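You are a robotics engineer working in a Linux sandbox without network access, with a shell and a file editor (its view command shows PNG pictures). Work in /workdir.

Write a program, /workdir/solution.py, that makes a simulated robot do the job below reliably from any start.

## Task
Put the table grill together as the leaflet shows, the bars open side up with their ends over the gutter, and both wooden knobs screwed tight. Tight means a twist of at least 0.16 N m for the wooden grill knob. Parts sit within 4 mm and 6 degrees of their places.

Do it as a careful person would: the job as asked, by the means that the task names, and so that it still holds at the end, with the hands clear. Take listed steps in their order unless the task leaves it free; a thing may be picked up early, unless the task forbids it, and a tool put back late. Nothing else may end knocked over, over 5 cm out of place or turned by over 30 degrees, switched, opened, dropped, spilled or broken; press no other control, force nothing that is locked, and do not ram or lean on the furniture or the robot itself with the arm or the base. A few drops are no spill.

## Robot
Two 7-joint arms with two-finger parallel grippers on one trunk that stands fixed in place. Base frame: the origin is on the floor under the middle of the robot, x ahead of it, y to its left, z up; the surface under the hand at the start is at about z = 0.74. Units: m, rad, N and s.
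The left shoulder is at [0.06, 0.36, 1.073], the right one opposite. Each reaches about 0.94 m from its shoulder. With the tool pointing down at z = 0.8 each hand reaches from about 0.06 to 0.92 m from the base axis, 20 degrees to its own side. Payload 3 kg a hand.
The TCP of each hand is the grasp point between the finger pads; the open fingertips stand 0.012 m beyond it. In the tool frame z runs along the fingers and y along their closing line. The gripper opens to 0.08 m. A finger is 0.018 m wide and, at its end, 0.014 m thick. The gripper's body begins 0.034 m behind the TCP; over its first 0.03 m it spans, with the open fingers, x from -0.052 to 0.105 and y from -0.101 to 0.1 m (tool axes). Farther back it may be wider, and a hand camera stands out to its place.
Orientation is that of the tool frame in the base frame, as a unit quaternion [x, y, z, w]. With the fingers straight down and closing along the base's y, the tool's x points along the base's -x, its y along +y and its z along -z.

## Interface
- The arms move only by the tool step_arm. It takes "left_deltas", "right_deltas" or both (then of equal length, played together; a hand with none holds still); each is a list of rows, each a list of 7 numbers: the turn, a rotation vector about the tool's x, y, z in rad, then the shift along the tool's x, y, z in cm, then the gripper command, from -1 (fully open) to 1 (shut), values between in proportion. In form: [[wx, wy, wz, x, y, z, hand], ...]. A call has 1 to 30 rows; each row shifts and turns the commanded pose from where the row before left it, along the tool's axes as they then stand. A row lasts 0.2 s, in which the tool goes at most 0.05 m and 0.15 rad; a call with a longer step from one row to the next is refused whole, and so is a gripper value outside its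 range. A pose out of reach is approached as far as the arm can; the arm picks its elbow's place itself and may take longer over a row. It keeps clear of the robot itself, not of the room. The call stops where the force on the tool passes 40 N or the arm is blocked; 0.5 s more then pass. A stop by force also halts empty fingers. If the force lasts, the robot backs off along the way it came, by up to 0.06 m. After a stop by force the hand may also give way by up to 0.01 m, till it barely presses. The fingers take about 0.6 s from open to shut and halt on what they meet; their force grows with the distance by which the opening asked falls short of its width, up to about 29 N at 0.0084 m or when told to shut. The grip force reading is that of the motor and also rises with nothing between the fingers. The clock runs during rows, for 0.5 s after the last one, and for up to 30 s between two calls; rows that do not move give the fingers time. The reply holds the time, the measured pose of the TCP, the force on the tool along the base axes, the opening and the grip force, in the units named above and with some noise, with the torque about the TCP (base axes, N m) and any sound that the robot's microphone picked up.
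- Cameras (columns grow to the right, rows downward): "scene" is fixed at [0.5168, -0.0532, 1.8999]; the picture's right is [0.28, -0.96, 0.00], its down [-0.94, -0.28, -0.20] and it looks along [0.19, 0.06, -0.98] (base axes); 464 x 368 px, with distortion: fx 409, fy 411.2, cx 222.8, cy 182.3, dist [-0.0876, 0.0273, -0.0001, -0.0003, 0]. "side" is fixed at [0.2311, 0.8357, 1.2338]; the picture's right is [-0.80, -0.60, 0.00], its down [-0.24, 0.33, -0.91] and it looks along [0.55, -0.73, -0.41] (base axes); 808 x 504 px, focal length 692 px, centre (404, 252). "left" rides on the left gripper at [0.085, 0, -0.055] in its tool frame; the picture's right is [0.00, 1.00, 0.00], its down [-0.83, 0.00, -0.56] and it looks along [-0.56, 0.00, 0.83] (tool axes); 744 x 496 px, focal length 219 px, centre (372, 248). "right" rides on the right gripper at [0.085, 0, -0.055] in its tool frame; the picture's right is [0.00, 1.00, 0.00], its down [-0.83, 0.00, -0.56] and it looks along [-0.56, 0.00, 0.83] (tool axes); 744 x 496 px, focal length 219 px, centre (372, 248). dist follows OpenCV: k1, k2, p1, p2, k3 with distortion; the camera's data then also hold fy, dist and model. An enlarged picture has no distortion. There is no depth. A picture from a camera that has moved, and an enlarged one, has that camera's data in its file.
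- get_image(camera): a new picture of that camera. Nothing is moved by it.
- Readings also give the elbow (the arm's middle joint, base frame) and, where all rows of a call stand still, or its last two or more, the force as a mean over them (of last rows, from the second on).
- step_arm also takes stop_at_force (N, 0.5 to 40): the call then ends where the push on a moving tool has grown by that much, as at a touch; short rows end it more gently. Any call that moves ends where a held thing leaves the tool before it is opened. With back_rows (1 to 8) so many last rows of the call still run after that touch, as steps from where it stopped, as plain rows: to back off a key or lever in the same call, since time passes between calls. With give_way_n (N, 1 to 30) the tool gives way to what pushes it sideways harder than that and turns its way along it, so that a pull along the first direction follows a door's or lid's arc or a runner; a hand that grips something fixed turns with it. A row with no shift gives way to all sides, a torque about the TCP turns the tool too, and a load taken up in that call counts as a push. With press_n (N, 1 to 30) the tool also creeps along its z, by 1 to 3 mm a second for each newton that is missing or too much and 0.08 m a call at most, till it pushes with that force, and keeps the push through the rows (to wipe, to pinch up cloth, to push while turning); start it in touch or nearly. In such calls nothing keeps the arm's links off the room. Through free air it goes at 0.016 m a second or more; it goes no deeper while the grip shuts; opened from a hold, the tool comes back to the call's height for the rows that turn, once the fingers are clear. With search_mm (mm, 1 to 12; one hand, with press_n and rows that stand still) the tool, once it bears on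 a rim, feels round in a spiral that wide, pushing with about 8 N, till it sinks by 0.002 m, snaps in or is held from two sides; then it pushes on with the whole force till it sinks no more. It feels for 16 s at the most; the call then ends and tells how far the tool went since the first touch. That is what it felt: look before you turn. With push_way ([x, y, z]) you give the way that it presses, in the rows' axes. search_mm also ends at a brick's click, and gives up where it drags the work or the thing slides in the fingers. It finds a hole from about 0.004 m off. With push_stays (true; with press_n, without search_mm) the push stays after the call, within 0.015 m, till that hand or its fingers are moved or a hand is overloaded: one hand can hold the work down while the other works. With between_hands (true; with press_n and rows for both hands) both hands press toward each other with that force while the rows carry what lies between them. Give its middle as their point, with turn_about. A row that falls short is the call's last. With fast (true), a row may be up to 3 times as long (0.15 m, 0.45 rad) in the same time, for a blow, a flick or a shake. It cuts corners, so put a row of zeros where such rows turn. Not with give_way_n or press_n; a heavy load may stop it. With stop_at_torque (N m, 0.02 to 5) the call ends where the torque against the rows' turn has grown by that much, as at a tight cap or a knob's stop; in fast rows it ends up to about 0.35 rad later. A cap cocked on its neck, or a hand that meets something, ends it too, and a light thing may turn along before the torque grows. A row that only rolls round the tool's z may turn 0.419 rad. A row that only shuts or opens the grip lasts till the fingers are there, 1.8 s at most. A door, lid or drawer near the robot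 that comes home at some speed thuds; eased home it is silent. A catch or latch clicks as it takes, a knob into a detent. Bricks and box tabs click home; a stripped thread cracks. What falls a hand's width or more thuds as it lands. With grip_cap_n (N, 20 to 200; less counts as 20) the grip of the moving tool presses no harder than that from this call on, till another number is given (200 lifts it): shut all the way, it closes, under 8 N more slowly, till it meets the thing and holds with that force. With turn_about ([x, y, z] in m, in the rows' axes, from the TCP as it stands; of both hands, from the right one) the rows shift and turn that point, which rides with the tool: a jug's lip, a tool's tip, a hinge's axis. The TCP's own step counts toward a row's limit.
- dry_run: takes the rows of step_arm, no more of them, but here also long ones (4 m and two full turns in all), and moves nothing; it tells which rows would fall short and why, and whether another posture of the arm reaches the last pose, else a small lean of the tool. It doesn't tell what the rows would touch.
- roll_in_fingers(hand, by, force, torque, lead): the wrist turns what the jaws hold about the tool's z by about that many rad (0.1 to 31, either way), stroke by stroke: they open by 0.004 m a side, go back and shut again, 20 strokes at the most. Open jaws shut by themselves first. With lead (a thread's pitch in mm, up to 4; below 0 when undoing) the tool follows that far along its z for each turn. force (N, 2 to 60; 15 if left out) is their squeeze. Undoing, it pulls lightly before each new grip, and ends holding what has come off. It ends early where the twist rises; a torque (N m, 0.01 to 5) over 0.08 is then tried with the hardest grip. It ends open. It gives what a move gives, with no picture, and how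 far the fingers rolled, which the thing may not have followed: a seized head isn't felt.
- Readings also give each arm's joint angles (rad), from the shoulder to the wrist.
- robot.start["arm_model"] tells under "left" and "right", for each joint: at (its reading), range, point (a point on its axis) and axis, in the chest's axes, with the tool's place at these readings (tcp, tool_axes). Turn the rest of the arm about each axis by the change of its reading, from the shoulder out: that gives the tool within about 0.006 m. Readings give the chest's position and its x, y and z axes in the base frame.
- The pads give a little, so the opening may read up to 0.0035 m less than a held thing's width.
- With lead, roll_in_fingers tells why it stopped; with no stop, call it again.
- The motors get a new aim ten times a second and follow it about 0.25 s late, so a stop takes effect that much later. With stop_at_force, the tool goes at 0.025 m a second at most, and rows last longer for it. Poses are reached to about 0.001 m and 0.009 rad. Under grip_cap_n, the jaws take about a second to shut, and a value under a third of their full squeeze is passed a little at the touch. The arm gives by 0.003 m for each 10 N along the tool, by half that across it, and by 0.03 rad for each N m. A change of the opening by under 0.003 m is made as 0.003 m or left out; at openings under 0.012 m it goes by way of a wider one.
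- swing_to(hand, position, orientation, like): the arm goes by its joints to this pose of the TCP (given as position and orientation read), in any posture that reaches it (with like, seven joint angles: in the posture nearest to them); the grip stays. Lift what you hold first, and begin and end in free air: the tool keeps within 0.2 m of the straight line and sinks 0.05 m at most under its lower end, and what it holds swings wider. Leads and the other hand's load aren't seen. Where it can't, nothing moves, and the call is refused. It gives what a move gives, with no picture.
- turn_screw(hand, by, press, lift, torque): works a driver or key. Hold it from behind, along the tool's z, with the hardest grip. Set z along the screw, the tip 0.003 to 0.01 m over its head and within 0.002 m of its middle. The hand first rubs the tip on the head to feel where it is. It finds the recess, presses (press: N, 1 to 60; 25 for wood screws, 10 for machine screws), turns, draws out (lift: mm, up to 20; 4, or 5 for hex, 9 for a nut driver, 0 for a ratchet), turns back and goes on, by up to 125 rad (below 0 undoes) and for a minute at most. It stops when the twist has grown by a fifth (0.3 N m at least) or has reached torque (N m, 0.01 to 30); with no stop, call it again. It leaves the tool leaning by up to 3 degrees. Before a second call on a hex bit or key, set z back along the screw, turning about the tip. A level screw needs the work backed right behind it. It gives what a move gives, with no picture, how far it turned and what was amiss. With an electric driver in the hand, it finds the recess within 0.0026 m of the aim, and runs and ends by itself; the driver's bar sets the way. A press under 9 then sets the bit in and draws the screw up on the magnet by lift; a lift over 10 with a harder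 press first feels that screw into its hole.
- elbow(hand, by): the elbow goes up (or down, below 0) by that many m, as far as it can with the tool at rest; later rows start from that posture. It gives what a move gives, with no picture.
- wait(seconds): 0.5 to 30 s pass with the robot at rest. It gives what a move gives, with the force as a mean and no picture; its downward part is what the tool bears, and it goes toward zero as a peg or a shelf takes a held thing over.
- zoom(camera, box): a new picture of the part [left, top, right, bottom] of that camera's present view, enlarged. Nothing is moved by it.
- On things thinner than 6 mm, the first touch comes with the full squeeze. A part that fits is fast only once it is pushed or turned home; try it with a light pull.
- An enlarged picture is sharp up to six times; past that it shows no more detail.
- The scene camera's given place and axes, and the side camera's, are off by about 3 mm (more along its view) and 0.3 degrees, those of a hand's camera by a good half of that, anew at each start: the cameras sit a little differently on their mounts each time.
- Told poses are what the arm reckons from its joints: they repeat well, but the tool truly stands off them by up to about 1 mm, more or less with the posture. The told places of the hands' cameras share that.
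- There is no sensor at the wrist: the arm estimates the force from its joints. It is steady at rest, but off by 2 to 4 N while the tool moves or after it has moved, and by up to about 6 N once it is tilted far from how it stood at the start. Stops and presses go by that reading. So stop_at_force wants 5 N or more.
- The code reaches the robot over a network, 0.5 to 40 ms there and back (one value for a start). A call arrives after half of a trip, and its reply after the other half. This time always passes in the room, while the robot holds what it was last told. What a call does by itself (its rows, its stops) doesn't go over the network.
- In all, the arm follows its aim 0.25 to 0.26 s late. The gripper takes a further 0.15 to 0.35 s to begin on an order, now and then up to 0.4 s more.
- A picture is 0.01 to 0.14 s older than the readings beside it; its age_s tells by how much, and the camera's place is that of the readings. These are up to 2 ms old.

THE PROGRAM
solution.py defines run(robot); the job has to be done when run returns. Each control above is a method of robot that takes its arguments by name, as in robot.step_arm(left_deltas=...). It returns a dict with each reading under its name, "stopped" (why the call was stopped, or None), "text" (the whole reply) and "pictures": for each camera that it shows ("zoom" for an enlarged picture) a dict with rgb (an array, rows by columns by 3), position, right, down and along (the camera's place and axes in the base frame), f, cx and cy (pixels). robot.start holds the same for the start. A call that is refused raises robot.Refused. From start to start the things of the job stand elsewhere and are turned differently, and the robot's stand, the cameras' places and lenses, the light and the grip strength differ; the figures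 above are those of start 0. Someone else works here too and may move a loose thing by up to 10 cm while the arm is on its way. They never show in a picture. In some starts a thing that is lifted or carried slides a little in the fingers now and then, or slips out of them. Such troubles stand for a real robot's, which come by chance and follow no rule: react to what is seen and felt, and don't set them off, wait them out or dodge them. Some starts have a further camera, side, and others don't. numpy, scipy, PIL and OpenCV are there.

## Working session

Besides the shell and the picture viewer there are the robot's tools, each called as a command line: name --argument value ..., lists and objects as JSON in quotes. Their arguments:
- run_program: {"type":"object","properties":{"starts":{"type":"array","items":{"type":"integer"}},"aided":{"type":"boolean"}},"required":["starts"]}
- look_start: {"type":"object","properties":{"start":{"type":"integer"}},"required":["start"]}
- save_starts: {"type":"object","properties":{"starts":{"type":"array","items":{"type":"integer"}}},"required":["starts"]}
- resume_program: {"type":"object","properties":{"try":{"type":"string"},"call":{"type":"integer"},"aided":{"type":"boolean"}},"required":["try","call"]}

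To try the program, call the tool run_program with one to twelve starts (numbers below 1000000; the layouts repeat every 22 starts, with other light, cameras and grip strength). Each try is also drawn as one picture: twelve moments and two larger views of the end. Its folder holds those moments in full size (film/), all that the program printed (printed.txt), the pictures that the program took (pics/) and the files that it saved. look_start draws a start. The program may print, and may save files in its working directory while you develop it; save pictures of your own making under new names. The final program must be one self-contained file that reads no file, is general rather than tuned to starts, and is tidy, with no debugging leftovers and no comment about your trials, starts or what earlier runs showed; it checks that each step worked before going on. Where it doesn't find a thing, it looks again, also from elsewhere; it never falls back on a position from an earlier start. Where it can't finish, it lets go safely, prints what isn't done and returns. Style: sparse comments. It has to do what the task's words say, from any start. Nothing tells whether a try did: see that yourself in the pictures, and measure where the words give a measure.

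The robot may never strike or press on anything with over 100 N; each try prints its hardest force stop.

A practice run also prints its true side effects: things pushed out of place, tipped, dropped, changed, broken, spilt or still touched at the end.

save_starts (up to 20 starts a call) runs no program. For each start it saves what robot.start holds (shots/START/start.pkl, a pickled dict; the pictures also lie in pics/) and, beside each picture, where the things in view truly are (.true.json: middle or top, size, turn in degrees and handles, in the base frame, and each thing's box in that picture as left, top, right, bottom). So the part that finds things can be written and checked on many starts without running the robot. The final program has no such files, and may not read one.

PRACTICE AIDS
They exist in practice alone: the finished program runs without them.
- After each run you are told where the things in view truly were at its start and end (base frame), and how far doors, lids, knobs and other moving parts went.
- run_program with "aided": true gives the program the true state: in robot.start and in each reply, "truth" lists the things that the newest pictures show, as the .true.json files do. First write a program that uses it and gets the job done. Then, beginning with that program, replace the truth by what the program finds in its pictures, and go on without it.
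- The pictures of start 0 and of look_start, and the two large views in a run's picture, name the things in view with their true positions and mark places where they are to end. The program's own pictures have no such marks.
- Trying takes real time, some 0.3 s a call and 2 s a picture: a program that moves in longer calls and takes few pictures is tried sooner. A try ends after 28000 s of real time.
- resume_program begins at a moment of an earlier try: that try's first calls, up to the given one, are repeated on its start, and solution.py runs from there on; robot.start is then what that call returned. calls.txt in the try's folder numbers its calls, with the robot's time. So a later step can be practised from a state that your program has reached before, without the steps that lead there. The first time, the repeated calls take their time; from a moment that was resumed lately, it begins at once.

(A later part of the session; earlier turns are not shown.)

```bash
cd /workdir/src; cat 20_vision.py 40_bench.py
```

```text
# ---------------------------------------------------------------- pictures and model fitting

def thin_edges(image):
    """Strength (0 to 1) and direction (in eighths of a half turn) of an image's edges."""
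    gx, gy = (cv2.Sobel(image, cv2.CV_32F, *order, scale=1 / 8) for order in ((1, 0), (0, 1)))
    xx, yy, xy = (np.einsum('ijk,ijk->ij', a, b) for a, b in ((gx, gx), (gy, gy), (gx, gy)))
    # What is left of the gradient after blurring is shade, not an edge.
    sx, sy = cv2.GaussianBlur(gx, (0, 0), 3), cv2.GaussianBlur(gy, (0, 0), 3)
    size = np.sqrt(xx + yy)
    sharp = size - .8 * np.sqrt(np.einsum('ijk,ijk->ij', sx, sx) + np.einsum('ijk,ijk->ij', sy, sy))
    angle = np.arctan2(cv2.GaussianBlur(2 * xy, (0, 0), 1), cv2.GaussianBlur(xx - yy, (0, 0), 1)) / 2
    rows, columns = np.indices(size.shape, np.float32)
    du, dv = np.cos(angle), np.sin(angle)
    ridge = ((size >= cv2.remap(size, columns + du, rows + dv, cv2.INTER_LINEAR))
             & (size > cv2.remap(size, columns - du, rows - dv, cv2.INTER_LINEAR)))
    return ridge * edge_strength(sharp, grain(size)), (angle * np.float32(8 / np.pi) + 4) % 8


def grain(gradient):
    sample = gradient[::3, ::3]
    return float(np.percentile(sample[sample > 0], 25)) if sample.any() else 1.


def edge_strength(gradient, noise):
    above = np.maximum(gradient - 1.2 * noise, 0)
    return above / (above + noise + 1.5)


def chroma(rgb):
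    logs = np.log(rgb.astype(np.float32) + 4)
    return logs[..., ::2] - logs[..., 1:2]


def likeness(colours, tint):
    """A tint is the chroma relative to the table's, and how far that may be off."""
    return np.exp(-((colours - np.float32(tint[:2])) ** 2).sum(-1) / np.float32(2 * tint[2] ** 2))


def edge_maps(edges, blur, shrink=1):
    """For eight directions, how much nearer to an edge each pixel is than its surroundings are."""
    strength, direction = edges
    maps = []
    for k in range(8):
        lines = strength * np.clip(1.6 - abs((direction - k + 4) % 8 - 4), 0, 1)
        lines = cv2.resize(lines, None, fx=1 / shrink, fy=1 / shrink, interpolation=cv2.INTER_AREA)
        near = np.minimum(cv2.GaussianBlur(lines, (0, 0), blur / shrink) * (2.5 * blur), 1)
        width = int(10 * blur / shrink) | 1
        maps.append((120 * (near - .7 * cv2.blur(near, (width, width)))).astype(np.int8))
    return np.array(maps)


def direction_bins(tangents):
    return np.round(np.arctan2(tangents[..., 1], tangents[..., 0]) * 8 / np.pi).astype(int) % 8


class Thing:
    def __init__(self, kind, T):
        self.kind, self.solid, self.T = kind, kind.solid, T
        self.match, self.merit, self.origin = 0, 0, T

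    @property
    def place(self):
        return self.T[:3, 3]

    @property
    def tipped(self):
        return self.kind is not KNOB and max((self.T @ twin)[2, 2] for twin in self.kind.twins) < .97


class View:
    """An undistorted picture. Its camera T may be corrected by a fit, as far as doubt allows."""

    def __init__(self, rgb, T, focal, centre, doubt, camera, hands):
        self.rgb, self.T, self.focal, self.centre = rgb, T, focal, centre
        self.doubt, self.camera, self.hands = doubt, camera, hands
        image = cv2.GaussianBlur(np.sqrt(rgb.astype(np.float32) + 4) * 16, (0, 0), .8)
        self.image = cv2.transform(image, 1.8 * np.eye(3) - .8 / 3)
        self.size = np.array(rgb.shape[1::-1])
        self.noise = grain(norm(self.image[2:, 1:-1] - self.image[:-2, 1:-1], axis=2) / 2 ** .5)
        self.maps, self.correction = {}, np.zeros(6)

    @property
    def eye(self):
        return self.T[:3, 3]

    def anchor(self):
        """Keeps the camera near where a fit has put it."""
        self.doubt, self.correction = self.doubt * .3, np.zeros(6)

    def project(self, points):
        local = (points - self.eye) @ self.T[:3, :3]
        return self.centre + self.focal * local[..., :2] / np.maximum(local[..., 2:], 1e-3)

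    def depth(self, points):
        return (points - self.eye) @ self.T[:3, 2]

    def shows(self, points, others=()):
        pixels = self.project(points)
        seen = ((pixels > 5) & (pixels < self.size - 6)).all(1)
        blockers = [(solid, T, 1.5) for solid, T in self.hands] + [(o.solid, o.T, -.15) for o in others]
        for solid, T, margin in blockers:
            back = inv(T)
            eye, local = apply(back, self.eye), apply(back, points)
            sight = unit(local - eye)
            near = np.flatnonzero(seen & (norm(np.cross(sight, eye), axis=1) < solid.radius))
            if len(near):
                seen[near] = ~solid.hides(eye, local[near], margin)
        return seen

    def visible(self, thing, others, most=500):
        solid = thing.solid
        index = solid.outline(apply(inv(thing.T), self.eye), 1 + len(solid.points) // (3 * most))
        return index[self.shows(apply(thing.T, solid.points[index]), [o for o in others if o is not thing])]

    def colours(self, points):
        pixels = np.clip(self.project(points).round().astype(int), 1, self.size - 2)
        return np.mean([self.rgb[pixels[:, 1] + i, pixels[:, 0] + j] for i, j in np.ndindex(2, 2)], axis=0)

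    @property
    def edges(self):
        if not self.maps:
            self.maps['edges'] = thin_edges(self.image)
        return self.maps['edges']

    def edge_maps(self, level):
        if level not in self.maps:
            self.maps[level] = edge_maps(self.edges, 1.2 * 2 ** level, 2 ** level)
        return self.maps[level]

    def edges_near(self, points, tangents, reach):
        """Offsets and strengths of the edges that run beside the model's points, and the pixel normals."""
        pixels = self.project(points)
        along = self.project(points + .1 * tangents) - pixels
        length = norm(along, axis=1) * 10
        along = unit(along)
        normal = along[:, ::-1] * (-1, 1)
        offsets = np.arange(-reach - 2, reach + 3)
        profile = 0
        for slide in np.linspace(-1, 1, 5):
            spots = (pixels + along * np.minimum(3, 1.5 * length[:, None]) * slide)[:, None]
            spots = (spots + offsets[:, None] * normal[:, None]).astype(np.float32)
            profile = profile + cv2.remap(self.image, spots, None, cv2.INTER_LINEAR, borderMode=cv2.BORDER_REPLICATE)
        change = (profile[:, 2:] - profile[:, :-2]) / 10
        slope = norm(change, axis=2)
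        shade = norm(cv2.GaussianBlur(change, (13, 1), 3), axis=2)[:, 1:-1]
        before, here, after = slope[:, :-2], slope[:, 1:-1], slope[:, 2:]
        fine = np.clip(.5 * (before - after) / np.minimum(before - 2 * here + after, -1e-6), -.5, .5)
        strength = edge_strength(here - .8 * shade, .6 * self.noise) * ((here > before) & (here >= after))
        return offsets[2:-2] + fine, strength, normal

    def plan_view(self, low, size, step, height, image=None):
        """The picture as it falls on the level plane at that height; rows run along y."""
        axes = self.T[:3, :3].T
        corner = np.r_[low, height] - self.eye
        camera = np.array([[self.focal, 0, self.centre[0]], [0, self.focal, self.centre[1]], [0, 0, 1]])
        warp = camera @ np.c_[axes[:, :2] * step, axes @ corner]
        return cv2.warpPerspective(self.image if image is None else image, warp, tuple(map(int, size)),
                                   flags=cv2.INTER_LINEAR | cv2.WARP_INVERSE_MAP)


def balance(tangents):
    """Weights under which the few edges across a part count nearly as much as its long ones."""
    lengthwise = abs(tangents[:, 0]) > .95
    share = lengthwise.mean()
    weights = np.where(lengthwise, 1 / (share + .1), 1 / (1.1 - share))
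    return weights / weights.sum()


def grope(thing, views, doubt, others=(), tries=1500):
    """Annealed random search for the pose near the thing's present one that lies best on the edges."""
    solid, start, sights, counts = thing.solid, thing.T, [], []
    for view in views:
        index = view.visible(thing, others)
        if len(index) > 8:
            counts.append(len(index))
            weights = np.cumsum(balance(solid.tangents[index]))
            index = index[np.searchsorted(weights, (np.arange(110) + .5) / 110)]
            sights.append((view, solid.points[index] @ start[:3, :3].T, solid.tangents[index] @ start[:3, :3].T))
    if not sights:
        return
    reach = norm(doubt[:3], axis=0).max() + .3 * solid.radius * norm(doubt[3:], axis=0).max()
    samples, width = RANDOM.normal(size=(tries, 6)) * 1.3, .45
    while True:
        steps = samples @ doubt.T
        turns = Rotation.from_rotvec(steps[:, 3:]).as_matrix().transpose(0, 2, 1)
        score = -(samples ** 2).sum(1) * .35
        for (view, arms, tangents), count in zip(sights, counts):
            points = arms @ turns + (start[:3, 3] + steps[:, :3])[:, None]
            pixels = view.project(points)
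            bins = direction_bins(view.project(points + .1 * tangents @ turns) - pixels)
            blur = .6 * width * reach * view.focal / view.depth(start[:3, 3])
            level = int(np.clip(np.round(np.log2(max(blur, 1) / 1.2)), 0, 3))
            maps = view.edge_maps(level)
            cells = np.clip((pixels + .5) / 2 ** level, 0, np.array(maps.shape[:0:-1]) - 1).astype(int)
            score += maps[bins, cells[..., 1], cells[..., 0]].mean(1) * count / sum(counts)
        best = samples[np.argsort(-score)[:40]]
        if width * reach < .4:
            break
        samples = np.r_[best, np.repeat(best, 12, 0) + RANDOM.normal(size=(480, 6)) * width]
        width *= .65
    thing.T = nudged(start, doubt @ best[0])


def fit(doubts, views, others=(), blurs=(2, 1.5, 1.1, .9, .8, .7)):
    """Pulls the things (keys of doubts) and the cameras onto the edges; sets each thing's match."""
    blocks = list(doubts) + list(views)
    roots = list(doubts.values()) + [view.doubt for view in views]
    state = np.concatenate([np.zeros(6 * len(doubts))] + [view.correction for view in views])
    everything = list({*others, *doubts})
    for count, blur in enumerate(blurs):
        if count in (0, 3):
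            seen = [(i, j, blocks[j].visible(thing, everything))
                    for i, thing in enumerate(doubts) for j in range(len(doubts), len(blocks))]
        normal, pull, hits = np.eye(len(state)), -state, [[] for _ in doubts]
        for i, j, index in seen:
            thing, view = blocks[i], blocks[j]
            if len(index) < 6:
                continue
            points, tangents = apply(thing.T, thing.solid.points[index]), thing.solid.tangents[index]
            depth = view.depth(points)
            width = (blur * np.hypot(1, .35 * view.focal / depth))[:, None]
            offsets, strength, across = view.edges_near(points, tangents @ thing.T[:3, :3].T, int(3 * width.mean()) + 4)
            votes = strength * np.exp(-(offsets / width) ** 2 / 2)
            total = votes.sum(1)
            error = (votes * offsets).sum(1) / np.maximum(total, 1e-9)
            slant = (across * (view.project(points) - view.centre)).sum(1)
            slope = np.c_[across * view.focal, -slant] @ view.T[:3, :3].T / depth[:, None]
            J = np.c_[np.c_[slope, np.cross(points - thing.place, slope)] @ roots[i],
                      -np.c_[slope, np.cross(points - view.eye, slope)] @ roots[j]]
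            weight = total / (total + .3) * (blur / width[:, 0] / 1.5) ** 2
            slots = np.r_[6 * i:6 * i + 6, 6 * j:6 * j + 6]
            normal[np.ix_(slots, slots)] += J.T @ (J * weight[:, None])
            pull[slots] += J.T @ (weight * error)
            chance = strength.mean(1) * 2.5 * width[:, 0]
            hits[i].append(np.c_[np.minimum(total, 1) - .5 * np.minimum(chance, 1), abs(tangents[:, 0]) > .95])
        step = 1.25 * np.linalg.solve(normal, pull)
        state += step
        for k, block in enumerate(blocks):
            block.T = nudged(block.T, roots[k] @ step[6 * k:6 * k + 6])
    for view, correction in zip(views, state.reshape(-1, 6)[len(doubts):]):
        view.correction = correction
    for thing, found in zip(doubts, hits):
        value, lengthwise = np.vstack(found or [np.zeros((0, 2))]).T
        shares = [value[lengthwise == k].sum() / ((lengthwise == k).sum() + 2) for k in (0, 1)]
        thing.match = np.sqrt(np.prod(np.maximum(shares, 0)))


def settle(thing, views, others, doubt, reaches=(1.5,), enough=.55):
    """Fits the thing from where it is thought to be and, if that is poor, from what ever wider searches find."""
    others, best = [other for other in others if other is not thing], None
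    for reach in (0, *reaches):
        guess, copies = Thing(thing.kind, thing.T), [copy.copy(view) for view in views]
        if reach:
            grope(guess, copies, doubt * reach, others, tries=int(500 * reach))
        fit({guess: doubt}, copies, others)
        if best is None or guess.match > best[0].match + .015:
            best = guess, copies
        if reach and best[0].match > enough:
            break
    thing.T, thing.match = best[0].T, best[0].match
    for view, fitted in zip(views, best[1]):
        view.T, view.correction = fitted.T, fitted.correction


def explained(thing, views, others):
    """How much of the pictures' edges the thing accounts for, less what it would by chance."""
    total = 0
    for view in views:
        index = view.visible(thing, others, 2000)
        ends = thing.solid.points[index, None] + thing.solid.tangents[index, None] * [[-1.5], [1.5]]
        drawn = np.zeros(view.size[::-1], np.uint8)
        cv2.polylines(drawn, (16 * view.project(apply(thing.T, ends))).astype(np.int32), False, 1, 2, shift=4)
        total += (view.edges[0][drawn > 0] - .08).sum() * view.depth(thing.place) / view.focal
    return total


def tinted(thing, views, others=()):
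    """How well the thing's upper faces have its colour."""
    points = apply(thing.T, thing.solid.top(thing.T, 120)) + (0, 0, .3)
    shares = [likeness(chroma(view.colours(points[view.shows(points, {thing, *others})])) - view.camera.white, thing.kind.tint)
              for view in views]
    return np.concatenate(shares).sum() / (sum(map(len, shares)) + 1)


def in_line(A, B, length):
    between = inv(A) @ B
    aligned = abs(between[0, 0]) > .98 if length > 50 else between[0, 0] > .9
    return aligned and between[2, 2] > .9 and abs(between[0, 3]) < length and norm(between[1:3, 3]) < 6


class Plan:
    """A view laid out on a level plane, in which resting things are sought at every place and heading."""

    def __init__(self, view, low, high, height, step, rim=160):
        self.view, self.low, self.high, self.height, self.step = view, np.array(low), np.array(high), height, step
        self.origin = self.low - rim
        size = 2 * np.ceil((self.high + rim - self.origin) / step)
        image = view.plan_view(self.origin - step / 4, size, step / 2, height)
        self.maps = edge_maps(thin_edges(image), 1.5, 2)
        rgb = view.plan_view(self.origin - step / 4, size, step / 2, height, view.rgb)
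        self.colours = chroma(cv2.resize(rgb, None, fx=.5, fy=.5, interpolation=cv2.INTER_AREA)) - view.camera.white

    def flatten(self, points):
        eye = self.view.eye
        return (eye + (points - eye) * (self.height - eye[2]) / (points[:, 2:] - eye[2]))[:, :2]

    def scan(self, kind, rest, floor, most, taken=(), tried=(), cell=260):
        """The likeliest poses of that kind lying in that way on a floor of that height."""
        solid, found = kind.solid, []
        free = np.ones(self.colours.shape[:2], np.uint8)
        for thing in taken:
            corners = box((-143, 143), (-88, 88), (20, 70)) if thing.kind is BODY else thing.solid.corners
            corners = (self.flatten(apply(thing.T, corners)) - self.origin) / self.step
            cv2.fillConvexPoly(free, cv2.convexHull(corners.round().astype(np.int32)), 0)
        counts = np.ceil((self.high - self.low) / cell).astype(int)
        size = np.ceil((self.high - self.low) / counts / self.step).astype(int)
        tinted = (100 * likeness(self.colours, kind.tint) - 50).astype(np.int8)
        windows = sliding_window_view(np.r_[self.maps, tinted[None]] * free.astype(np.int8), size[::-1], (1, 2))
        upright = abs(rest[2, 0]) > .9
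        mirrored = kind.twins is END_FOR_END and abs(rest[2, 1]) < .01 or kind is BRICK
        yaws = [0] if upright else np.arange(0, 180 if mirrored else 360, min(12, 90 * self.step / solid.radius))
        for corner in self.low + np.array(list(np.ndindex(*counts))) * size * self.step:
            middle = corner + size * self.step / 2
            best, best_yaw = np.zeros(size[::-1], np.int16), np.zeros(size[::-1], np.float32)
            for yaw in yaws:
                T = shift(*middle, floor) @ turn('z', yaw) @ rest
                index = solid.glance(apply(inv(T), self.view.eye), 64)
                points = apply(T, solid.points[index])
                flat = self.flatten(points)
                bins = direction_bins(self.flatten(points + solid.tangents[index] @ T[:3, :3].T) - flat)
                top = self.flatten(apply(T, solid.top(T, 32)))
                flat, bins = np.r_[flat, top], np.r_[bins, np.full(len(top), 8)]
                cells = np.round((flat - middle + corner - self.origin) / self.step).astype(int)
                cells = np.clip(cells, 0, np.array(windows.shape[2:0:-1]) - 1)
                score = windows[bins, cells[:, 1], cells[:, 0]].sum(0, dtype=np.int16)
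                best_yaw[score > best] = yaw
                np.maximum(best, score, out=best)
            rows, columns = np.nonzero((best == cv2.dilate(best, np.ones((5, 5)))) & (best > 0))
            for k in np.argsort(-best[rows, columns])[:8 * (most + len(tried))]:
                row, column = rows[k], columns[k]
                place = corner + np.array([column, row]) * self.step
                # The template was made for the cell's middle; undo the parallax of being off it.
                rise = (floor + 1.5 * rest[2, 3] - self.height) * (kind is not BODY)
                place = place - (place - middle) * rise / (self.view.eye[2] - self.height)
                found.append((best[row, column] / 64 / 120, shift(*place, floor) @ turn('z', best_yaw[row, column]) @ rest))
        poses = []
        for _, T in sorted(found, key=lambda pair: -pair[0]):
            if len(poses) < most and not any(in_line(T, other, solid.high[0]) for other in (*poses, *tried)):
                poses.append(T)
        return poses


def stitch(views):
    """One view from enlargements that were taken from the same place."""
    focal = min(view.focal for view in views)
    low = np.min([-v.centre * focal / v.focal for v in views], axis=0)
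    high = np.max([(v.size - v.centre) * focal / v.focal for v in views], axis=0)
    size = tuple(map(int, high - low))
    total, weight = np.zeros(size[::-1] + (3,), np.float32), np.zeros(size[::-1], np.float32)
    for view in views:
        scale = focal / view.focal
        warp = np.c_[np.eye(2) * scale, -low - view.centre * scale]
        rows, columns = (np.minimum(np.arange(n), np.arange(n)[::-1]).astype(np.float32) for n in view.size[::-1])
        share = cv2.warpAffine(np.minimum.outer(rows, columns), warp, size)
        total += cv2.warpAffine(view.rgb, warp, size, flags=cv2.INTER_CUBIC) * share[..., None]
        weight += share
    rgb = (total / np.maximum(weight, 1e-3)[..., None] + .5).astype(np.uint8)
    return View(rgb, views[0].T, focal, -low, views[0].doubt, views[0].camera, views[0].hands)


# ---------------------------------------------------------------- what lies where

TABLE_LOW, TABLE_HIGH = (480, -680), (960, 680)


def resting(along, about, rise=0, tilt=0):
    return spread((along, along, rise), (tilt, tilt, about))


def bottom(solid, T):
    return apply(T, solid.corners)[:, 2].min()


def clearance(solid, T, others, most=10):
    """The least distance from a solid in that pose to those things; below 0 where they overlap."""
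    for other in others:
        between = inv(T) @ other.T
        if norm(between[:3, 3]) < solid.radius + other.solid.radius + most:
            most = solid.nearest(apply(between, other.solid.points), most)
            most = other.solid.nearest(apply(inv(between), solid.points), most)
    return most


def balance_white(view, others):
    """Takes the commonest colour on the middle of the table for the table's."""
    points = grid((570, -300), (900, 300), 12, TABLE)
    colours = chroma(view.colours(points[view.shows(points, others)]))
    white = np.median(colours, 0)
    for radius in (.15, .06, .03, .03):
        off = norm(colours - white, axis=1)
        white = np.median(colours[off <= max(radius, np.percentile(off, 10))], 0)
    view.camera.white = white.astype(np.float32)


def find_body(scene, views, before=None, contents=()):
    """Finds the grill's body, and by it how the scene camera truly stands."""
    brackets = box((-126, -116, -106, 106, 116, 126), (-115, -108, -100), [46.3])

    def brightness(body):
        points = apply(body.T, brackets)
        return np.concatenate([v.colours(points[v.shows(points, [body])])[:, 1] for v in [scene] + views]).mean()

    def inside(body):
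        return [Thing(thing.kind, body.T @ inv(before.T) @ thing.T) for thing in contents]

    scene.doubt, bodies = spread(0, 0), []
    for T in Plan(scene, (500, -400), (950, 400), TABLE + 72, 4, rim=220).scan(BODY, LEVEL, TABLE, 4 if contents else 2):
        body = min((Thing(BODY, T @ twin) for twin in END_FOR_END),
                   key=lambda body: gap(body.T, before.T)[1] if contents else brightness(body))
        grope(body, [scene], resting(4, 1.2), inside(body), 500)
        fit({body: resting(3, 1, 5)}, [scene], inside(body))
        bodies.append(body)
    body = max(bodies, key=lambda body: body.match)
    told, rough = scene.T @ inv(scene.camera.fix), body.T
    grope(body, views, resting(6, .4, 4), inside(body))
    fit({body: resting(5, 1, 5)}, views, inside(body))
    scene.T, scene.doubt, scene.correction = body.T @ inv(rough) @ scene.T, spread(4, .3), np.zeros(6)
    fit({body: resting(3, 1, 3)}, views + [scene], inside(body))
    scene.camera.fix = inv(told) @ scene.T
    return body


def overlap(thing, other):
    if BODY in (thing.kind, other.kind):
        return clearance(thing.solid, thing.T, [other]) < -1.4
    inner = apply(inv(other.T) @ thing.T, thing.solid.spots * .75)
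    return ((inner @ other.solid.hull[:, :3].T + other.solid.hull[:, 3]).max(1) < 1).mean() > .07


def judge(kind, T, views, others, tilt=None):
    """Fits a guessed part to the views that show it best; its merit tells how likely it is there."""
    thing = Thing(kind, T)
    spots = apply(T, thing.solid.spots[:30])
    shown = sorted(views[1:], key=lambda v: -v.shows(spots, others).mean() / norm(v.eye - thing.place))
    views = [copy.copy(view) for view in views[:1] + shown[:2]]
    if tilt:
        doubt = resting(0, 12, 0, 2 * tilt) if kind is KNOB else resting(0, 1.5, 0, tilt)
        sight, across = thing.place - views[0].eye, unit(np.cross(UP, T[:3, 0] + .01))
        doubt[:3, :3] = np.c_[np.cross(across, UP) * (2 + kind.solid.radius / 30), across * 2, unit(sight) * 7]
        grope(thing, views, doubt, others, tries=800)
    fit({thing: resting(2, 3, 3, 3)}, views, others)
    thing.merit = thing.match + .25 * min(tinted(thing, views, others), .6)
    return thing


def rolled_right(rivals, views, others, rolls=range(20, 360, 20)):
    """Of those guesses, and of the first rolled about its axis, the one that explains the most."""
    kind, T = rivals[0].kind, rivals[0].T
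    rivals = rivals + [judge(kind, T @ turn('x', roll), views, others, 5) for roll in rolls]
    return max(rivals, key=lambda rival: explained(rival, views, others))


class Search:
    """Finds the parts that the views show besides the known things; the first view is the scene camera's."""
    # For each round: how many ways of lying are tried, how tilted a part may be, and how high it lies.
    ROUNDS = [(1, 1, 11), (2, 1, 11), (3, 2, 11), (1, 5, 11), (3, 5, 30), (2, 5, 50), (2, 5, 78)]

    def __init__(self, views, known):
        self.views, self.known, self.guesses, self.weighed = views, known, [], set()
        for view in views:
            view.doubt = spread(0, 0)

    def likeliest(self, margin=0, spare=0):
        found = list(self.known)
        for guess in sorted(self.guesses, key=lambda guess: guess.kind.merit - guess.merit):
            wanted = sum(thing.kind is guess.kind for thing in found) < guess.kind.count + spare
            if wanted and guess.merit > guess.kind.merit + margin and not any(overlap(guess, thing) for thing in found):
                found.append(guess)
        return found

    def sure(self):
        return [thing for thing in self.likeliest(.06)
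                if thing in self.known or thing in self.weighed or not (thing.kind in STEEL and thing.tipped)]

    def guess(self, kind, T, others, tilt):
        guess = judge(kind, T, self.views, others, tilt)
        self.guesses.append(guess)
        # A bearer looks much the same a notch farther on, and a knob end for end.
        if kind is BEARER and guess.merit > .45:
            self.guesses += [judge(kind, guess.T @ shift(notch), self.views, others) for notch in (-42, 42)]
        if kind is KNOB and .2 < guess.merit < .6:
            self.guesses.append(judge(kind, guess.T @ turn('z', 180), self.views, others, max(tilt, 3)))

    def weigh_rolls(self):
        """A steel part's edges fit nearly as well in a wrong roll, so the doubtful ones are tried in all."""
        sure = self.sure()
        wanted = [kind for kind in STEEL if sum(thing.kind is kind for thing in sure) < kind.count]
        for guess in self.likeliest(-.1, 1):
            if guess.kind in wanted and guess in self.guesses and guess not in {*sure, *self.weighed}:
                rivals = [other for other in self.guesses if other.kind is guess.kind and overlap(guess, other)]
                best = rolled_right([guess] + rivals, self.views, sure)
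                DEV.log('  weighed', DEV.say(guess), guess.merit, '->', DEV.say(best), best.merit)  # DEV
                self.guesses = [other for other in self.guesses if other in sure or other not in rivals] + [best]
                self.weighed.add(best)

    def run(self, earlier):
        plan, tried = Plan(self.views[0], TABLE_LOW, TABLE_HIGH, TABLE + 32, 2), collections.defaultdict(list)
        self.guesses += [judge(thing.kind, thing.T, self.views, self.known) for thing in earlier]
        for rests, tilt, height in self.ROUNDS:
            sure, found = self.sure(), self.likeliest()
            masked = [thing for thing in sure if height < 20 or thing.kind is not BODY]
            for kind in PARTS:
                missing = kind.count - sum(thing.kind is kind for thing in (sure if height < 20 else found))
                for rest in kind.rests[:rests] * (missing > 0):
                    poses = plan.scan(kind, rest, TABLE + height, missing + 6, masked, tried[kind] * (tilt < 5))
                    tried[kind] += poses
                    for T in poses:
                        self.guess(kind, T, sure, tilt)
            if rests * tilt > 2:
                self.weigh_rolls()
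        return self.likeliest()


class Room:
    """How far each place on the table is from its edge and from all that stands there but the things of the job."""
    STEP = 4

    def __init__(self, scene, things):
        size = np.subtract(TABLE_HIGH, TABLE_LOW) // self.STEP
        rgb = scene.plan_view(TABLE_LOW, size, self.STEP, TABLE, cv2.blur(scene.rgb, (3, 3)))
        bare = (likeness(chroma(rgb) - scene.camera.white, TABLE_TINT) > .1) & (rgb.min(2) > 0)
        points = grid(TABLE_LOW, np.subtract(TABLE_HIGH, self.STEP), self.STEP, TABLE)
        hidden = (abs(apply(inv(things[0].T), points)[:, :2]) < (149, 94)).all(1)
        for thing in things:
            if bottom(thing.solid, thing.T) < TABLE + 4 or thing.place[2] > TABLE + 45:
                back = inv(thing.T)
                hidden |= thing.solid.hides(apply(back, scene.eye), apply(back, points), 6)
        hidden = hidden.reshape(size).T
        free = cv2.medianBlur((bare | hidden).astype(np.uint8), 5)
        free[:, :int(np.median(free[len(free) // 5:-len(free) // 5].argmax(1)))] = 0
        self.distances = self.STEP * cv2.distanceTransform(np.pad(free, 1), cv2.DIST_L2, 5)[1:-1, 1:-1]
        cv2.imwrite('room.png', np.hstack([rgb[..., ::-1], np.repeat(np.clip(self.distances * 2 + 60. * free, 0, 255)[..., None], 3, 2).astype(np.uint8)]))  # DEV

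    def around(self, points):
        cells = np.round((points[..., :2] - TABLE_LOW) / self.STEP).astype(int)
        cells = np.clip(cells, 0, np.array(self.distances.shape[::-1]) - 1)
        return self.distances[cells[..., 1], cells[..., 0]]
```

```bash
cd /workdir; head -125 runs/021_start12/log.txt; ls runs/021_start12; cat dev/tail_resume.py
```

```text
[4 556s]    swung left (0.81 0.26) [ -42.8  -51.5   19.3  170.8   51.9   62.  -101.4]
[6 556s] pads left 0.66 [-1.3  1.2 -2.8]
[7 558s]    swung right (0.10 0.14) [ -42.4  -51.5   19.1  170.9   51.5   61.5 -101.1]
[9 559s] pads right 0.65 [-0.8  2.2  2.2]
[9 559s] resumed 10
[18 563s]    swung left (0.24 0.26) [ 3.5 33.8  0.2 75.6  0.6 82.6  3.3]
[21 567s]    swung right (0.18 0.13) [ 2.6 33.6 -1.9 75.9  1.3 82.6  0.5]
[29 574s] survey body [660.8 -63.8 739.4] yaw -90.1 pitch 0.0 roll 0.0 m 0.00 err[-0.7 -0.8 -0.6] 0
[29 574s]   review bar [654.4 -43.5 826.8] yaw -0.1 pitch 2.2 roll -0.3 m 0.50 err[ 0.4 -0.5 -1.2] 2 (0.71 0.26) 0.50
[29 574s]   review bar [654.4 -85.2 826.9] yaw -0.2 pitch 2.0 roll 1.0 m 0.48 err[ 0.4 -0.2 -1.1] 2 (0.40 0.63) 0.48
[29 574s]   review bar [ 655.9 -127.6  827.5] yaw -0.2 pitch 1.5 roll 2.1 m 0.49 err[-0.1  0.4 -1.5] 2 (1.98 1.36) 0.49
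[29 574s]   review bar [ 654.  -169.2  828.4] yaw -0.4 pitch 1.0 roll 1.0 m 0.47 err[-0.  -0.2 -1.6] 1 (1.69 1.50) 0.46
[29 574s]   weighed gutter [964.  240.  772.1] yaw 92.3 pitch 0.3 roll 85.3 m 0.28 err[407.  306.  -31.9] 2 0.43 -> gutter [970.9 242.2 754.9] yaw 92.2 pitch 0.2 roll 149.6 m 0.27 err[413.9 308.2 -49.1] 2 0.42
[29 574s]   parts (4 2 1 6 2) 
      gutter [970.9 242.2 754.9] yaw 92.2 pitch 0.2 roll 149.6 m 0.27 err[413.9 308.2 -49.1] 2
[29 574s] == fill gutter [   0.  -103.5   57. ]
[29 574s] shove inf inf None
[29 574s] !!!!!!!! TROUBLE no gutter can be taken
[34 610s]    swung right (0.20 0.19) [ -43.   -51.3   19.4  170.7   51.8   61.9 -101.6]
[36 614s]    swung left (0.46 0.12) [ -42.8  -51.7   19.4  170.9   52.    61.7 -101.5]
[46 618s]    swung left (0.74 0.31) [ 0.8 33.6  0.4 75.9  0.2 82.7  1.1]
[49 623s]    swung right (0.65 0.23) [ 4.2 33.7 -0.8 75.8  1.  82.6  3.3]
[57 629s] survey body [660.7 -64.  739.5] yaw -90.1 pitch 0.1 roll -0.1 m 0.38 err[-0.8 -1.  -0.5] 0
[57 629s]   review bar [653.8 -43.5 826.9] yaw -0.0 pitch 2.3 roll -0.6 m 0.50 err[-0.2 -0.5 -1.1] 2 (0.87 0.29) 0.50
[57 629s]   review bar [654.1 -85.3 827.1] yaw -0.2 pitch 2.1 roll 1.2 m 0.48 err[ 0.1 -0.3 -0.9] 2 (0.59 0.64) 0.48
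[57 629s]   review bar [ 655.7 -127.6  827.7] yaw -0.1 pitch 1.5 roll 2.1 m 0.47 err[-0.3  0.4 -1.3] 2 (1.80 1.35) 0.47
[57 629s]   review bar [ 653.6 -169.5  828.4] yaw -0.4 pitch 1.0 roll 0.8 m 0.48 err[-0.4 -0.5 -1.6] 1 (1.64 1.43) 0.47
[57 629s]   weighed gutter [971.2 241.8 754.3] yaw 92.1 pitch 0.3 roll 148.7 m 0.25 err[414.2 307.8 -49.7] 2 0.40 -> gutter [967.8 239.2 756.5] yaw 92.2 pitch 0.3 roll -24.6 m 0.18 err[410.8 305.2 -47.5] 2 0.33
[57 629s]   weighed gutter [ 758.6 -595.8  766.1] yaw 0.4 pitch 0.6 roll 90.5 m 0.18 err[ 201.6 -529.8  -37.9] 90 0.30 -> gutter [ 758.1 -602.5  766.4] yaw 0.1 pitch 0.2 roll -48.8 m 0.08 err[ 201.1 -536.5  -37.6] 90 0.21
[57 629s]   weighed gutter [560.4 -63.  815.4] yaw -89.8 pitch 2.3 roll 72.6 m 0.26 err[ 3.4  3.  11.4] 2 0.41 -> gutter [556.9 -66.7 802.7] yaw -89.8 pitch 2.5 roll -1.5 m 0.49 err[-0.1 -0.7 -1.3] 2 0.64
[57 629s]   parts (4 2 1 6 2)
[57 629s] == fill gutter [   0.  -103.5   57. ]
[57 629s] plan 9.04 right [556.9 -66.7 802.7] [45.1 13.5 10.8] [-0.3  0.  -1. ]
[58 663s]    swung left (0.10 0.26) [ -42.9  -51.5   19.6  170.9   51.9   61.6 -101.2]
[62 669s]   seen gutter [557.7 -67.1 801.8] yaw 90.4 pitch -2.3 roll 2.3 m 0.39 err[ 0.7 -1.1 -2.2] 2
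[64 671s]   seen gutter [557.7 -66.7 802.3] yaw 90.3 pitch -2.7 roll 2.5 m 0.43 err[ 0.7 -0.7 -1.7] 3
[67 676s]   down 0.15 [ 0.1 -1.1  0.2] [-1.1  0.4 -0.7] 11.70
[68 677s]   shut 2.90 30.20 [0.5 0.7 0.4]
[74 680s]    body [661.8 -63.2 739.4] yaw -90.0 pitch 0.1 roll -0.1 m 0.38 err[ 0.3 -0.2 -0.6] 0
[74 680s]   held gutter [557.  -63.2 831.6] yaw 89.5 pitch -0.6 roll 1.1 m 0.53 err[-0.  -0.2 -0.4] 1 slid [-0.6  0.3 -0.9 -0.9 -0.2 -0.2]
[77 688s]   lowered (0 0) 0.32 [0.1 0.1 0.3] [-1.   2.  -1.8]
[79 688s]    body [661.5 -62.7 739.3] yaw -90.0 pitch 0.1 roll -0.1 m 0.43 err[ 0.   0.3 -0.7] 0
[79 688s]   held gutter [558.  -62.8 797.5] yaw 89.8 pitch -0.3 roll -0.4 m 0.57 err[0.  1.2 0.5] 0 slid [-0.5  0.3 -0.8  0.6  0.2  0.4]
[79 688s]   before -0.91
[83 692s]    body [661.3 -62.9 739. ] yaw -90.0 pitch 0.1 roll -0.1 m 0.36 err[-0.2  0.1 -1. ] 0
[83 692s]   left gutter [558.9 -63.4 795.9] yaw 90.1 pitch 0.1 roll 0.5 m 0.51 err[ 0.9  0.6 -1.1] 0 miss (1.14 0.38) [ 0.6  0.9 -0.3]
[83 692s] == fill bar [-63.   -6.4  87.4]
[83 692s] plan 2.61 left [796.2 442.4 764.4] [-0.  10.9 13.6] [ 0.  0. -1.]
[85 697s]    swung right (0.47 0.26) [ -42.9  -51.3   19.3  170.7   51.6   62.  -101.5]
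[87 701s]    swung left (0.62 0.27) [ -7.1  34.1   0.1  78.5  -1.   67.2 -19.1]
[89 703s]   seen bar [796.5 441.2 765.2] yaw -12.3 pitch -0.2 roll 0.3 m 0.48 err[ 0.5  0.2 -0.8] 0
[91 704s]   seen bar [796.7 441.  765.9] yaw -12.3 pitch -0.3 roll 0.0 m 0.53 err[ 0.7  0.  -0.1] 0
[94 709s]   down -0.16 [ 0.1  0.2 -0.2] [-0.3 -0.4  2.6] 8.60
[95 710s]   shut 2.60 29.90 [-0.3 -1.3  1.9]
[98 713s]    ! step_arm stopped in row 5 (left hand): the held thing left the tool | 
[98 713s] !!!!!!!! TROUBLE stopped in row 5 (left hand): the held thing left the tool; the commanded pose is now the measured one
[104 722s]    swung left (0.20 0.21) [ -43.   -51.5   19.4  170.8   51.9   61.9 -101.8]
[114 726s]    swung left (0.52 0.37) [ 1.8 32.1 -1.5 78.2  1.1 81.9  0. ]
[117 731s]    swung right (0.69 0.31) [ 4.7 32.5 -0.8 77.6  1.2 82.1  3.6]
[125 737s] survey body [660.6 -63.9 739.6] yaw -90.1 pitch 0.1 roll -0.1 m 0.40 err[-0.9 -0.9 -0.4] 0
[125 737s]   review bar [654.4 -43.3 827. ] yaw -0.0 pitch 2.2 roll -0.7 m 0.22 err[-18.6  -0.3  -2. ] 2 (0.51 0.33) 0.22
[125 737s]   review bar [654.  -85.4 826.7] yaw -0.3 pitch 2.2 roll -0.2 m 0.24 err[-20.   -0.4  -2.3] 2 (0.71 0.18) 0.24
[125 737s]   review bar [ 653.6 -127.1  827.2] yaw -0.0 pitch 1.9 roll 1.3 m 0.23 err[-21.4  -0.1  -1.8] 2 (0.71 0.77) 0.24
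[125 737s]   review bar [ 653.9 -169.5  826.9] yaw -0.3 pitch 2.2 roll 2.4 m 0.26 err[-24.1  -0.5  -2.1] 2 (0.76 1.26) 0.26
[125 737s]   review gutter [558.  -63.9 796.7] yaw 89.9 pitch 0.2 roll 0.6 m 0.47 err[ 0.   0.1 -0.3] 0 (0.88 0.49) 0.47
[125 737s]   parts (4 2 1 6 2)
[125 737s] == fill bar [-63.   -6.4  87.4]
[125 737s] plan 2.57 left [799.4 441.7 764.2] [-0.  10.9 13.6] [ 0.  0. -1.]
[126 749s]    swung right (0.42 0.16) [ -43.   -51.4   19.5  170.8   52.    61.9 -101.6]
[130 753s]   seen bar [799.6 440.8 765.2] yaw -12.2 pitch -0.2 roll 0.1 m 0.51 err[ 0.6 -0.2 -0.8] 0
[132 755s]   seen bar [799.9 440.4 766.3] yaw -12.3 pitch -0.7 roll -0.1 m 0.55 err[ 0.9 -0.6  0.3] 1
[135 759s]   down 0.19 [0.2 0.4 0.2] [ 0.4 -0.5  2. ] 8.10
[136 760s]   shut 2.60 30.10 [-0.1 -0.4  1.3]
[142 768s]    body [660.8 -63.3 739.7] yaw -90.0 pitch 0.0 roll -0.1 m 0.36 err[-0.7 -0.3 -0.3] 0
[142 768s]   held bar [652.3   0.6 862. ] yaw -0.2 pitch 2.9 roll 0.2 m 0.48 err[ 0.3 -0.4  0. ] 3 slid [ 0.2  0.3  0.1 -0.7 -0.6 -0.3]
[144 775s]   lowered (0 0) 1.10 [ 1.2 -1.3  1.1] [-1.5 -0.2  4.9]
[146 775s]    body [661.1 -63.3 739.5] yaw -90.1 pitch -0.0 roll -0.1 m 0.34 err[-0.4 -0.3 -0.5] 0
[146 775s]   held bar [656.4  -1.8 827.3] yaw 0.0 pitch 2.3 roll -3.1 m 0.41 err[ 0.4 -0.8 -0.7] 2 slid [-0.1 -0.2  0.4  3.2  0.2  0.2]
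[146 775s]   before 0.71
[150 778s]    body [660.9 -63.1 739.6] yaw -90.0 pitch -0.0 roll -0.1 m 0.34 err[-0.6 -0.1 -0.4] 0
[150 778s]   left bar [655.7  -1.6 826.9] yaw -0.1 pitch 2.3 roll -3.5 m 0.48 err[-0.3 -0.6 -1.1] 2 miss (1.79 1.76) [ 1.  -1.5 -0.2]
[150 778s] == fill bar [-105.    -6.4   87.4]
[150 778s] plan 2.37 left [788.7 404.  766.2] [-0.  10.9 13.6] [ 0.  0. -1.]
[153 784s]   seen bar [788.6 403.9 765.6] yaw -12.4 pitch -0.3 roll 0.0 m 0.49 err[ 0.6 -0.1 -0.4] 0
[155 785s]   seen bar [788.8 404.  766.5] yaw -12.4 pitch -0.7 roll -0.1 m 0.59 err[0.8 0.  0.5] 1
[158 790s]   down -0.75 [ 0.3  0.1 -0.8] [-1.3  0.1  1.2] 7.00
[159 791s]   shut 2.60 30.20 [-1.  -0.7  1.9]
[165 797s]    body [661.1 -63.3 739.5] yaw -90.1 pitch -0.0 roll -0.1 m 0.37 err[-0.4 -0.3 -0.5] 0
[165 797s]   held bar [654.6  43.  862.8] yaw -0.2 pitch 3.3 roll 1.0 m 0.49 err[ 0.6 -0.   0.8] 3 slid [-0.2  0.6  0.2 -1.  -1.  -0.3]
[167 804s]    ! step_arm stopped in row 23 (left hand): the force on the tool changed by as much as was asked | 
[167 804s]   lowered (0 0) 4.12 [ 0.2 -1.2  4.1] [0.5 0.  3.4]
[169 804s]    body [661.1 -63.4 739.6] yaw -90.1 pitch -0.1 roll -0.1 m 0.34 err[-0.4 -0.4 -0.4] 0
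[169 804s]   held bar [655.6  40.1 827.4] yaw -0.1 pitch 2.1 roll -2.5 m 0.48 err[ 0.6 -0.9 -0.6] 2 slid [ 0.1 -0.4  3.9  2.6  0.3  0.1]
[169 804s]   before 0.07
[173 808s]    body [660.8 -63.1 739.8] yaw -90.0 pitch -0.1 roll -0.1 m 0.33 err[-0.7 -0.1 -0.2] 0
[173 808s]   left bar [655.1  40.4 827.4] yaw -0.1 pitch 2.2 roll -2.8 m 0.51 err[ 0.1 -0.6 -0.6] 2 miss (1.38 1.46) [ 0.4 -1.3  0. ]
[173 808s] == fill knob [173.   0.  88.]
[173 808s] plan 11.98 left [579.8 439.7 760. ] [-20.1   0.    0.8] [ 0.3 -0.  -1. ]
[176 816s]   seen knob [580.8 439.2 759.6] yaw 172.0 pitch -10.0 roll -5.1 m 0.65 err[-0.2  0.2 -0.4] 115
[178 817s]   seen knob [580.8 439.1 759.9] yaw 172.0 pitch -9.9 roll -5.7 m 0.61 err[-0.2  0.1 -0.1] 115
[180 822s]    ! step_arm stopped in row 13 (left hand): the force on the tool changed by as much as was asked | 
[180 822s]   down 2.60 [-0.  -0.1  2.6] [-1.1  0.2  2. ] 38.20
[181 823s]   shut 22.60 29.20 [-0.8 -0.2  1.8]
[182 824s] meeting 2.78 [660.  250.  930.1] ((left [-0.2 -1.  -0.2] [-0.4 -0.1  0.9] (116.69 -67.74 18.74)) (right [ 0.4  0.3 -0.8] [-0.1 -0.9 -0.4] (54.99 -8.02 27.55)))
[186 838s]    swung right (0.26 0.16) [ 11.1  26.7  36.7 106.9 -43.3  23.8  -3.2]
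[189 840s]   held knob [659.5 249.  931.7] yaw -135.2 pitch 53.1 roll 35.5 m 0.63 err[0.5 0.  0.7] 37 slid [ 0.5  0.   0.3 -0.1 -5.7 -0. ]
[193 846s]   in 0.29 [-0.5 -0.1 -0.3] [-1.5 -2.8 -0.3] [-0.8  2.5  1.5] 31.20
[197 855s]    swung left (0.81 0.25) [ -42.8  -51.1   19.2  170.8   51.9   61.7 -101.7]
[203 861s]    body [660.8 -63.6 739.8] yaw -90.0 pitch -0.0 roll -0.1 m 0.40 err[-0.7 -0.6 -0.2] 0
[203 861s]   held knob [ 661.9 -236.3  860.5] yaw -162.6 pitch 89.2 roll 177.8 m 0.58 err[-0.1 -0.3  0.5] 1 slid [ 0.2  0.  -0.4  0.2 -0.5 -0. ]
[207 869s]    ! step_arm stopped in row 20 (right hand): the force on the tool changed by as much as was asked | 
[207 869s]   lowered (0 0) 8.13 [-0.3  0.1  8.1] [-0.8  0.3  0.2]
[209 869s]    body [660.6 -63.4 739.7] yaw -90.1 pitch 0.0 roll -0.1 m 0.46 err[-0.9 -0.4 -0.3] 0
[209 869s]   held knob [ 660.5 -236.4  835.8] yaw 70.7 pitch 89.2 roll -56.0 m 0.56 err[-0.5 -0.4 -0.2] 1 slid [-0.2  0.1 -0.1  0.7  0.5  0. ]
[209 869s]   before 0
[213 872s]    body [660.5 -63.8 739.8] yaw -90.2 pitch 0.1 roll -0.1 m 0.46 err[-1.  -0.8 -0.2] 0
[213 872s]   left knob [ 660.3 -236.6  835.5] yaw 82.7 pitch 89.2 roll -68.0 m 0.60 err[-0.7 -0.6 -0.5] 1 miss (7.58 0.71) [7.6 0.1 0. ]
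[216 875s]   seen knob [ 659.9 -237.1  835.9] yaw 103.7 pitch 89.7 roll -88.9 m 0.62 err[-1.1 -1.1 -0.1] 0
[218 877s]   seen knob [ 660.  -237.1  836.1] yaw 105.9 pitch 89.7 roll -92.8 m 0.60 err[-1.  -1.1  0.1] 0
[220 881s]   down 0.26 [ 0.5 -0.2  0.2] [ 0.2 -1.4  0.3] 46.00
[221 883s]   shut 31.20 30.00 [ 0.2 -1.2  0.4]
[223 949s]    ! roll_in_fingers  | fingers rolled: 17.977 / strokes: 7
[223 949s]   rolled [ 0.1  0.2 -1.6] [-0.8  0.8 -1.3] 48.40
[224 1013s]    ! roll_in_fingers  | fingers rolled: 15.708 / strokes: 6
[224 1013s]   rolled [ 0.1 -0.1 -3.2] [ 0.3 -0.5 -0.8] 48.90
calls.txt
d029_survey.jpg
d029_survey.pkl
d057_survey.jpg
d057_survey.pkl
d064_pick.jpg
d064_pick.pkl
d074_held.jpg
d074_held.pkl
d079_held.jpg
d079_held.pkl
d083_left.jpg
d083_left.pkl
d091_pick.jpg
d091_pick.pkl
d125_survey.jpg
d125_survey.pkl
d132_pick.jpg
d132_pick.pkl
d142_held.jpg
d142_held.pkl
d146_held.jpg
d146_held.pkl
d150_left.jpg
d150_left.pkl
d155_pick.jpg
d155_pick.pkl
d165_held.jpg
d165_held.pkl
d169_held.jpg
d169_held.pkl
d173_left.jpg
d173_left.pkl
d178_pick.jpg
d178_pick.pkl
d189_held.jpg
d189_held.pkl
d203_held.jpg
d203_held.pkl
d209_held.jpg
d209_held.pkl
d213_left.jpg
d213_left.pkl
d218_pick.jpg
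d218_pick.pkl
d238_pick.jpg
d238_pick.pkl
d250_held.jpg
d250_held.pkl
d268_held.jpg
d268_held.pkl
d282_held.jpg
d282_held.pkl
d286_held.jpg
d286_held.pkl
d290_held.jpg
d290_held.pkl
d294_left.jpg
d294_left.pkl
d299_pick.jpg
d299_pick.pkl
d334_survey.jpg
d334_survey.pkl
film
film.png
log.txt
pics
printed.txt
room.png
solution.py


_run = run
def run(robot):
    global Job
    start = dict(robot.start)
    if 'left' not in start['pictures']:
        start.update(robot.wait(seconds=.5))
        start['pictures'] = {}
        for cam in ('left', 'right', 'scene'):
            reply = robot.get_image(camera=cam); start['pictures'][cam] = reply['pictures'][cam]
        DEV.truth = reply['truth']
    class Shim:
        def __getattr__(self, name): return start if name == 'start' else getattr(robot, name)
    job = Job(Shim())
    job.rig.grip({arm: 80 if arm.width > 20 or arm.width < 1 else 12 for arm in job.rig.arms})
    job.rig.play({arm: arm.through([raised(arm.T, 70)]) for arm in job.rig.arms if arm.T[2, 3] < 900} or {job.rig.left: [job.rig.left.T]})
    for arm in job.rig.arms:
        arm.opening = 80; job.park(arm); job.rig.calibrate(arm)
    DEV.truth = robot.get_image(camera='scene')['truth']
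    true = DEV.true_things()
    job.body = [t for t in true if t.kind is BODY][0]
    for step in STEPS:
        for slot in step:
            for t in true:
                if t.kind is slot.kind and norm(t.place - (job.body.T @ slot.T)[:3, 3]) < 6:
                    t.T = job.body.T @ slot.T; job.filled[slot] = t; job.parts.append(t)
    if any(s.kind is BAR for s in job.filled):
        for slot in STEPS[0] + STEPS[1] + STEPS[2]:
            if slot not in job.filled:
                t = Thing(slot.kind, job.body.T @ slot.T); job.filled[slot] = t; job.parts.append(t)
    job.ground = ConvexHull(np.array([[530, -520], [920, -520], [920, 560], [530, 560]])).equations
    def once(views):
        job.body.match = 0; del job.fit_body
    job.fit_body = once
    DEV.log('resumed', len(job.filled))
    Job = lambda robot: job
    _run(robot)
```

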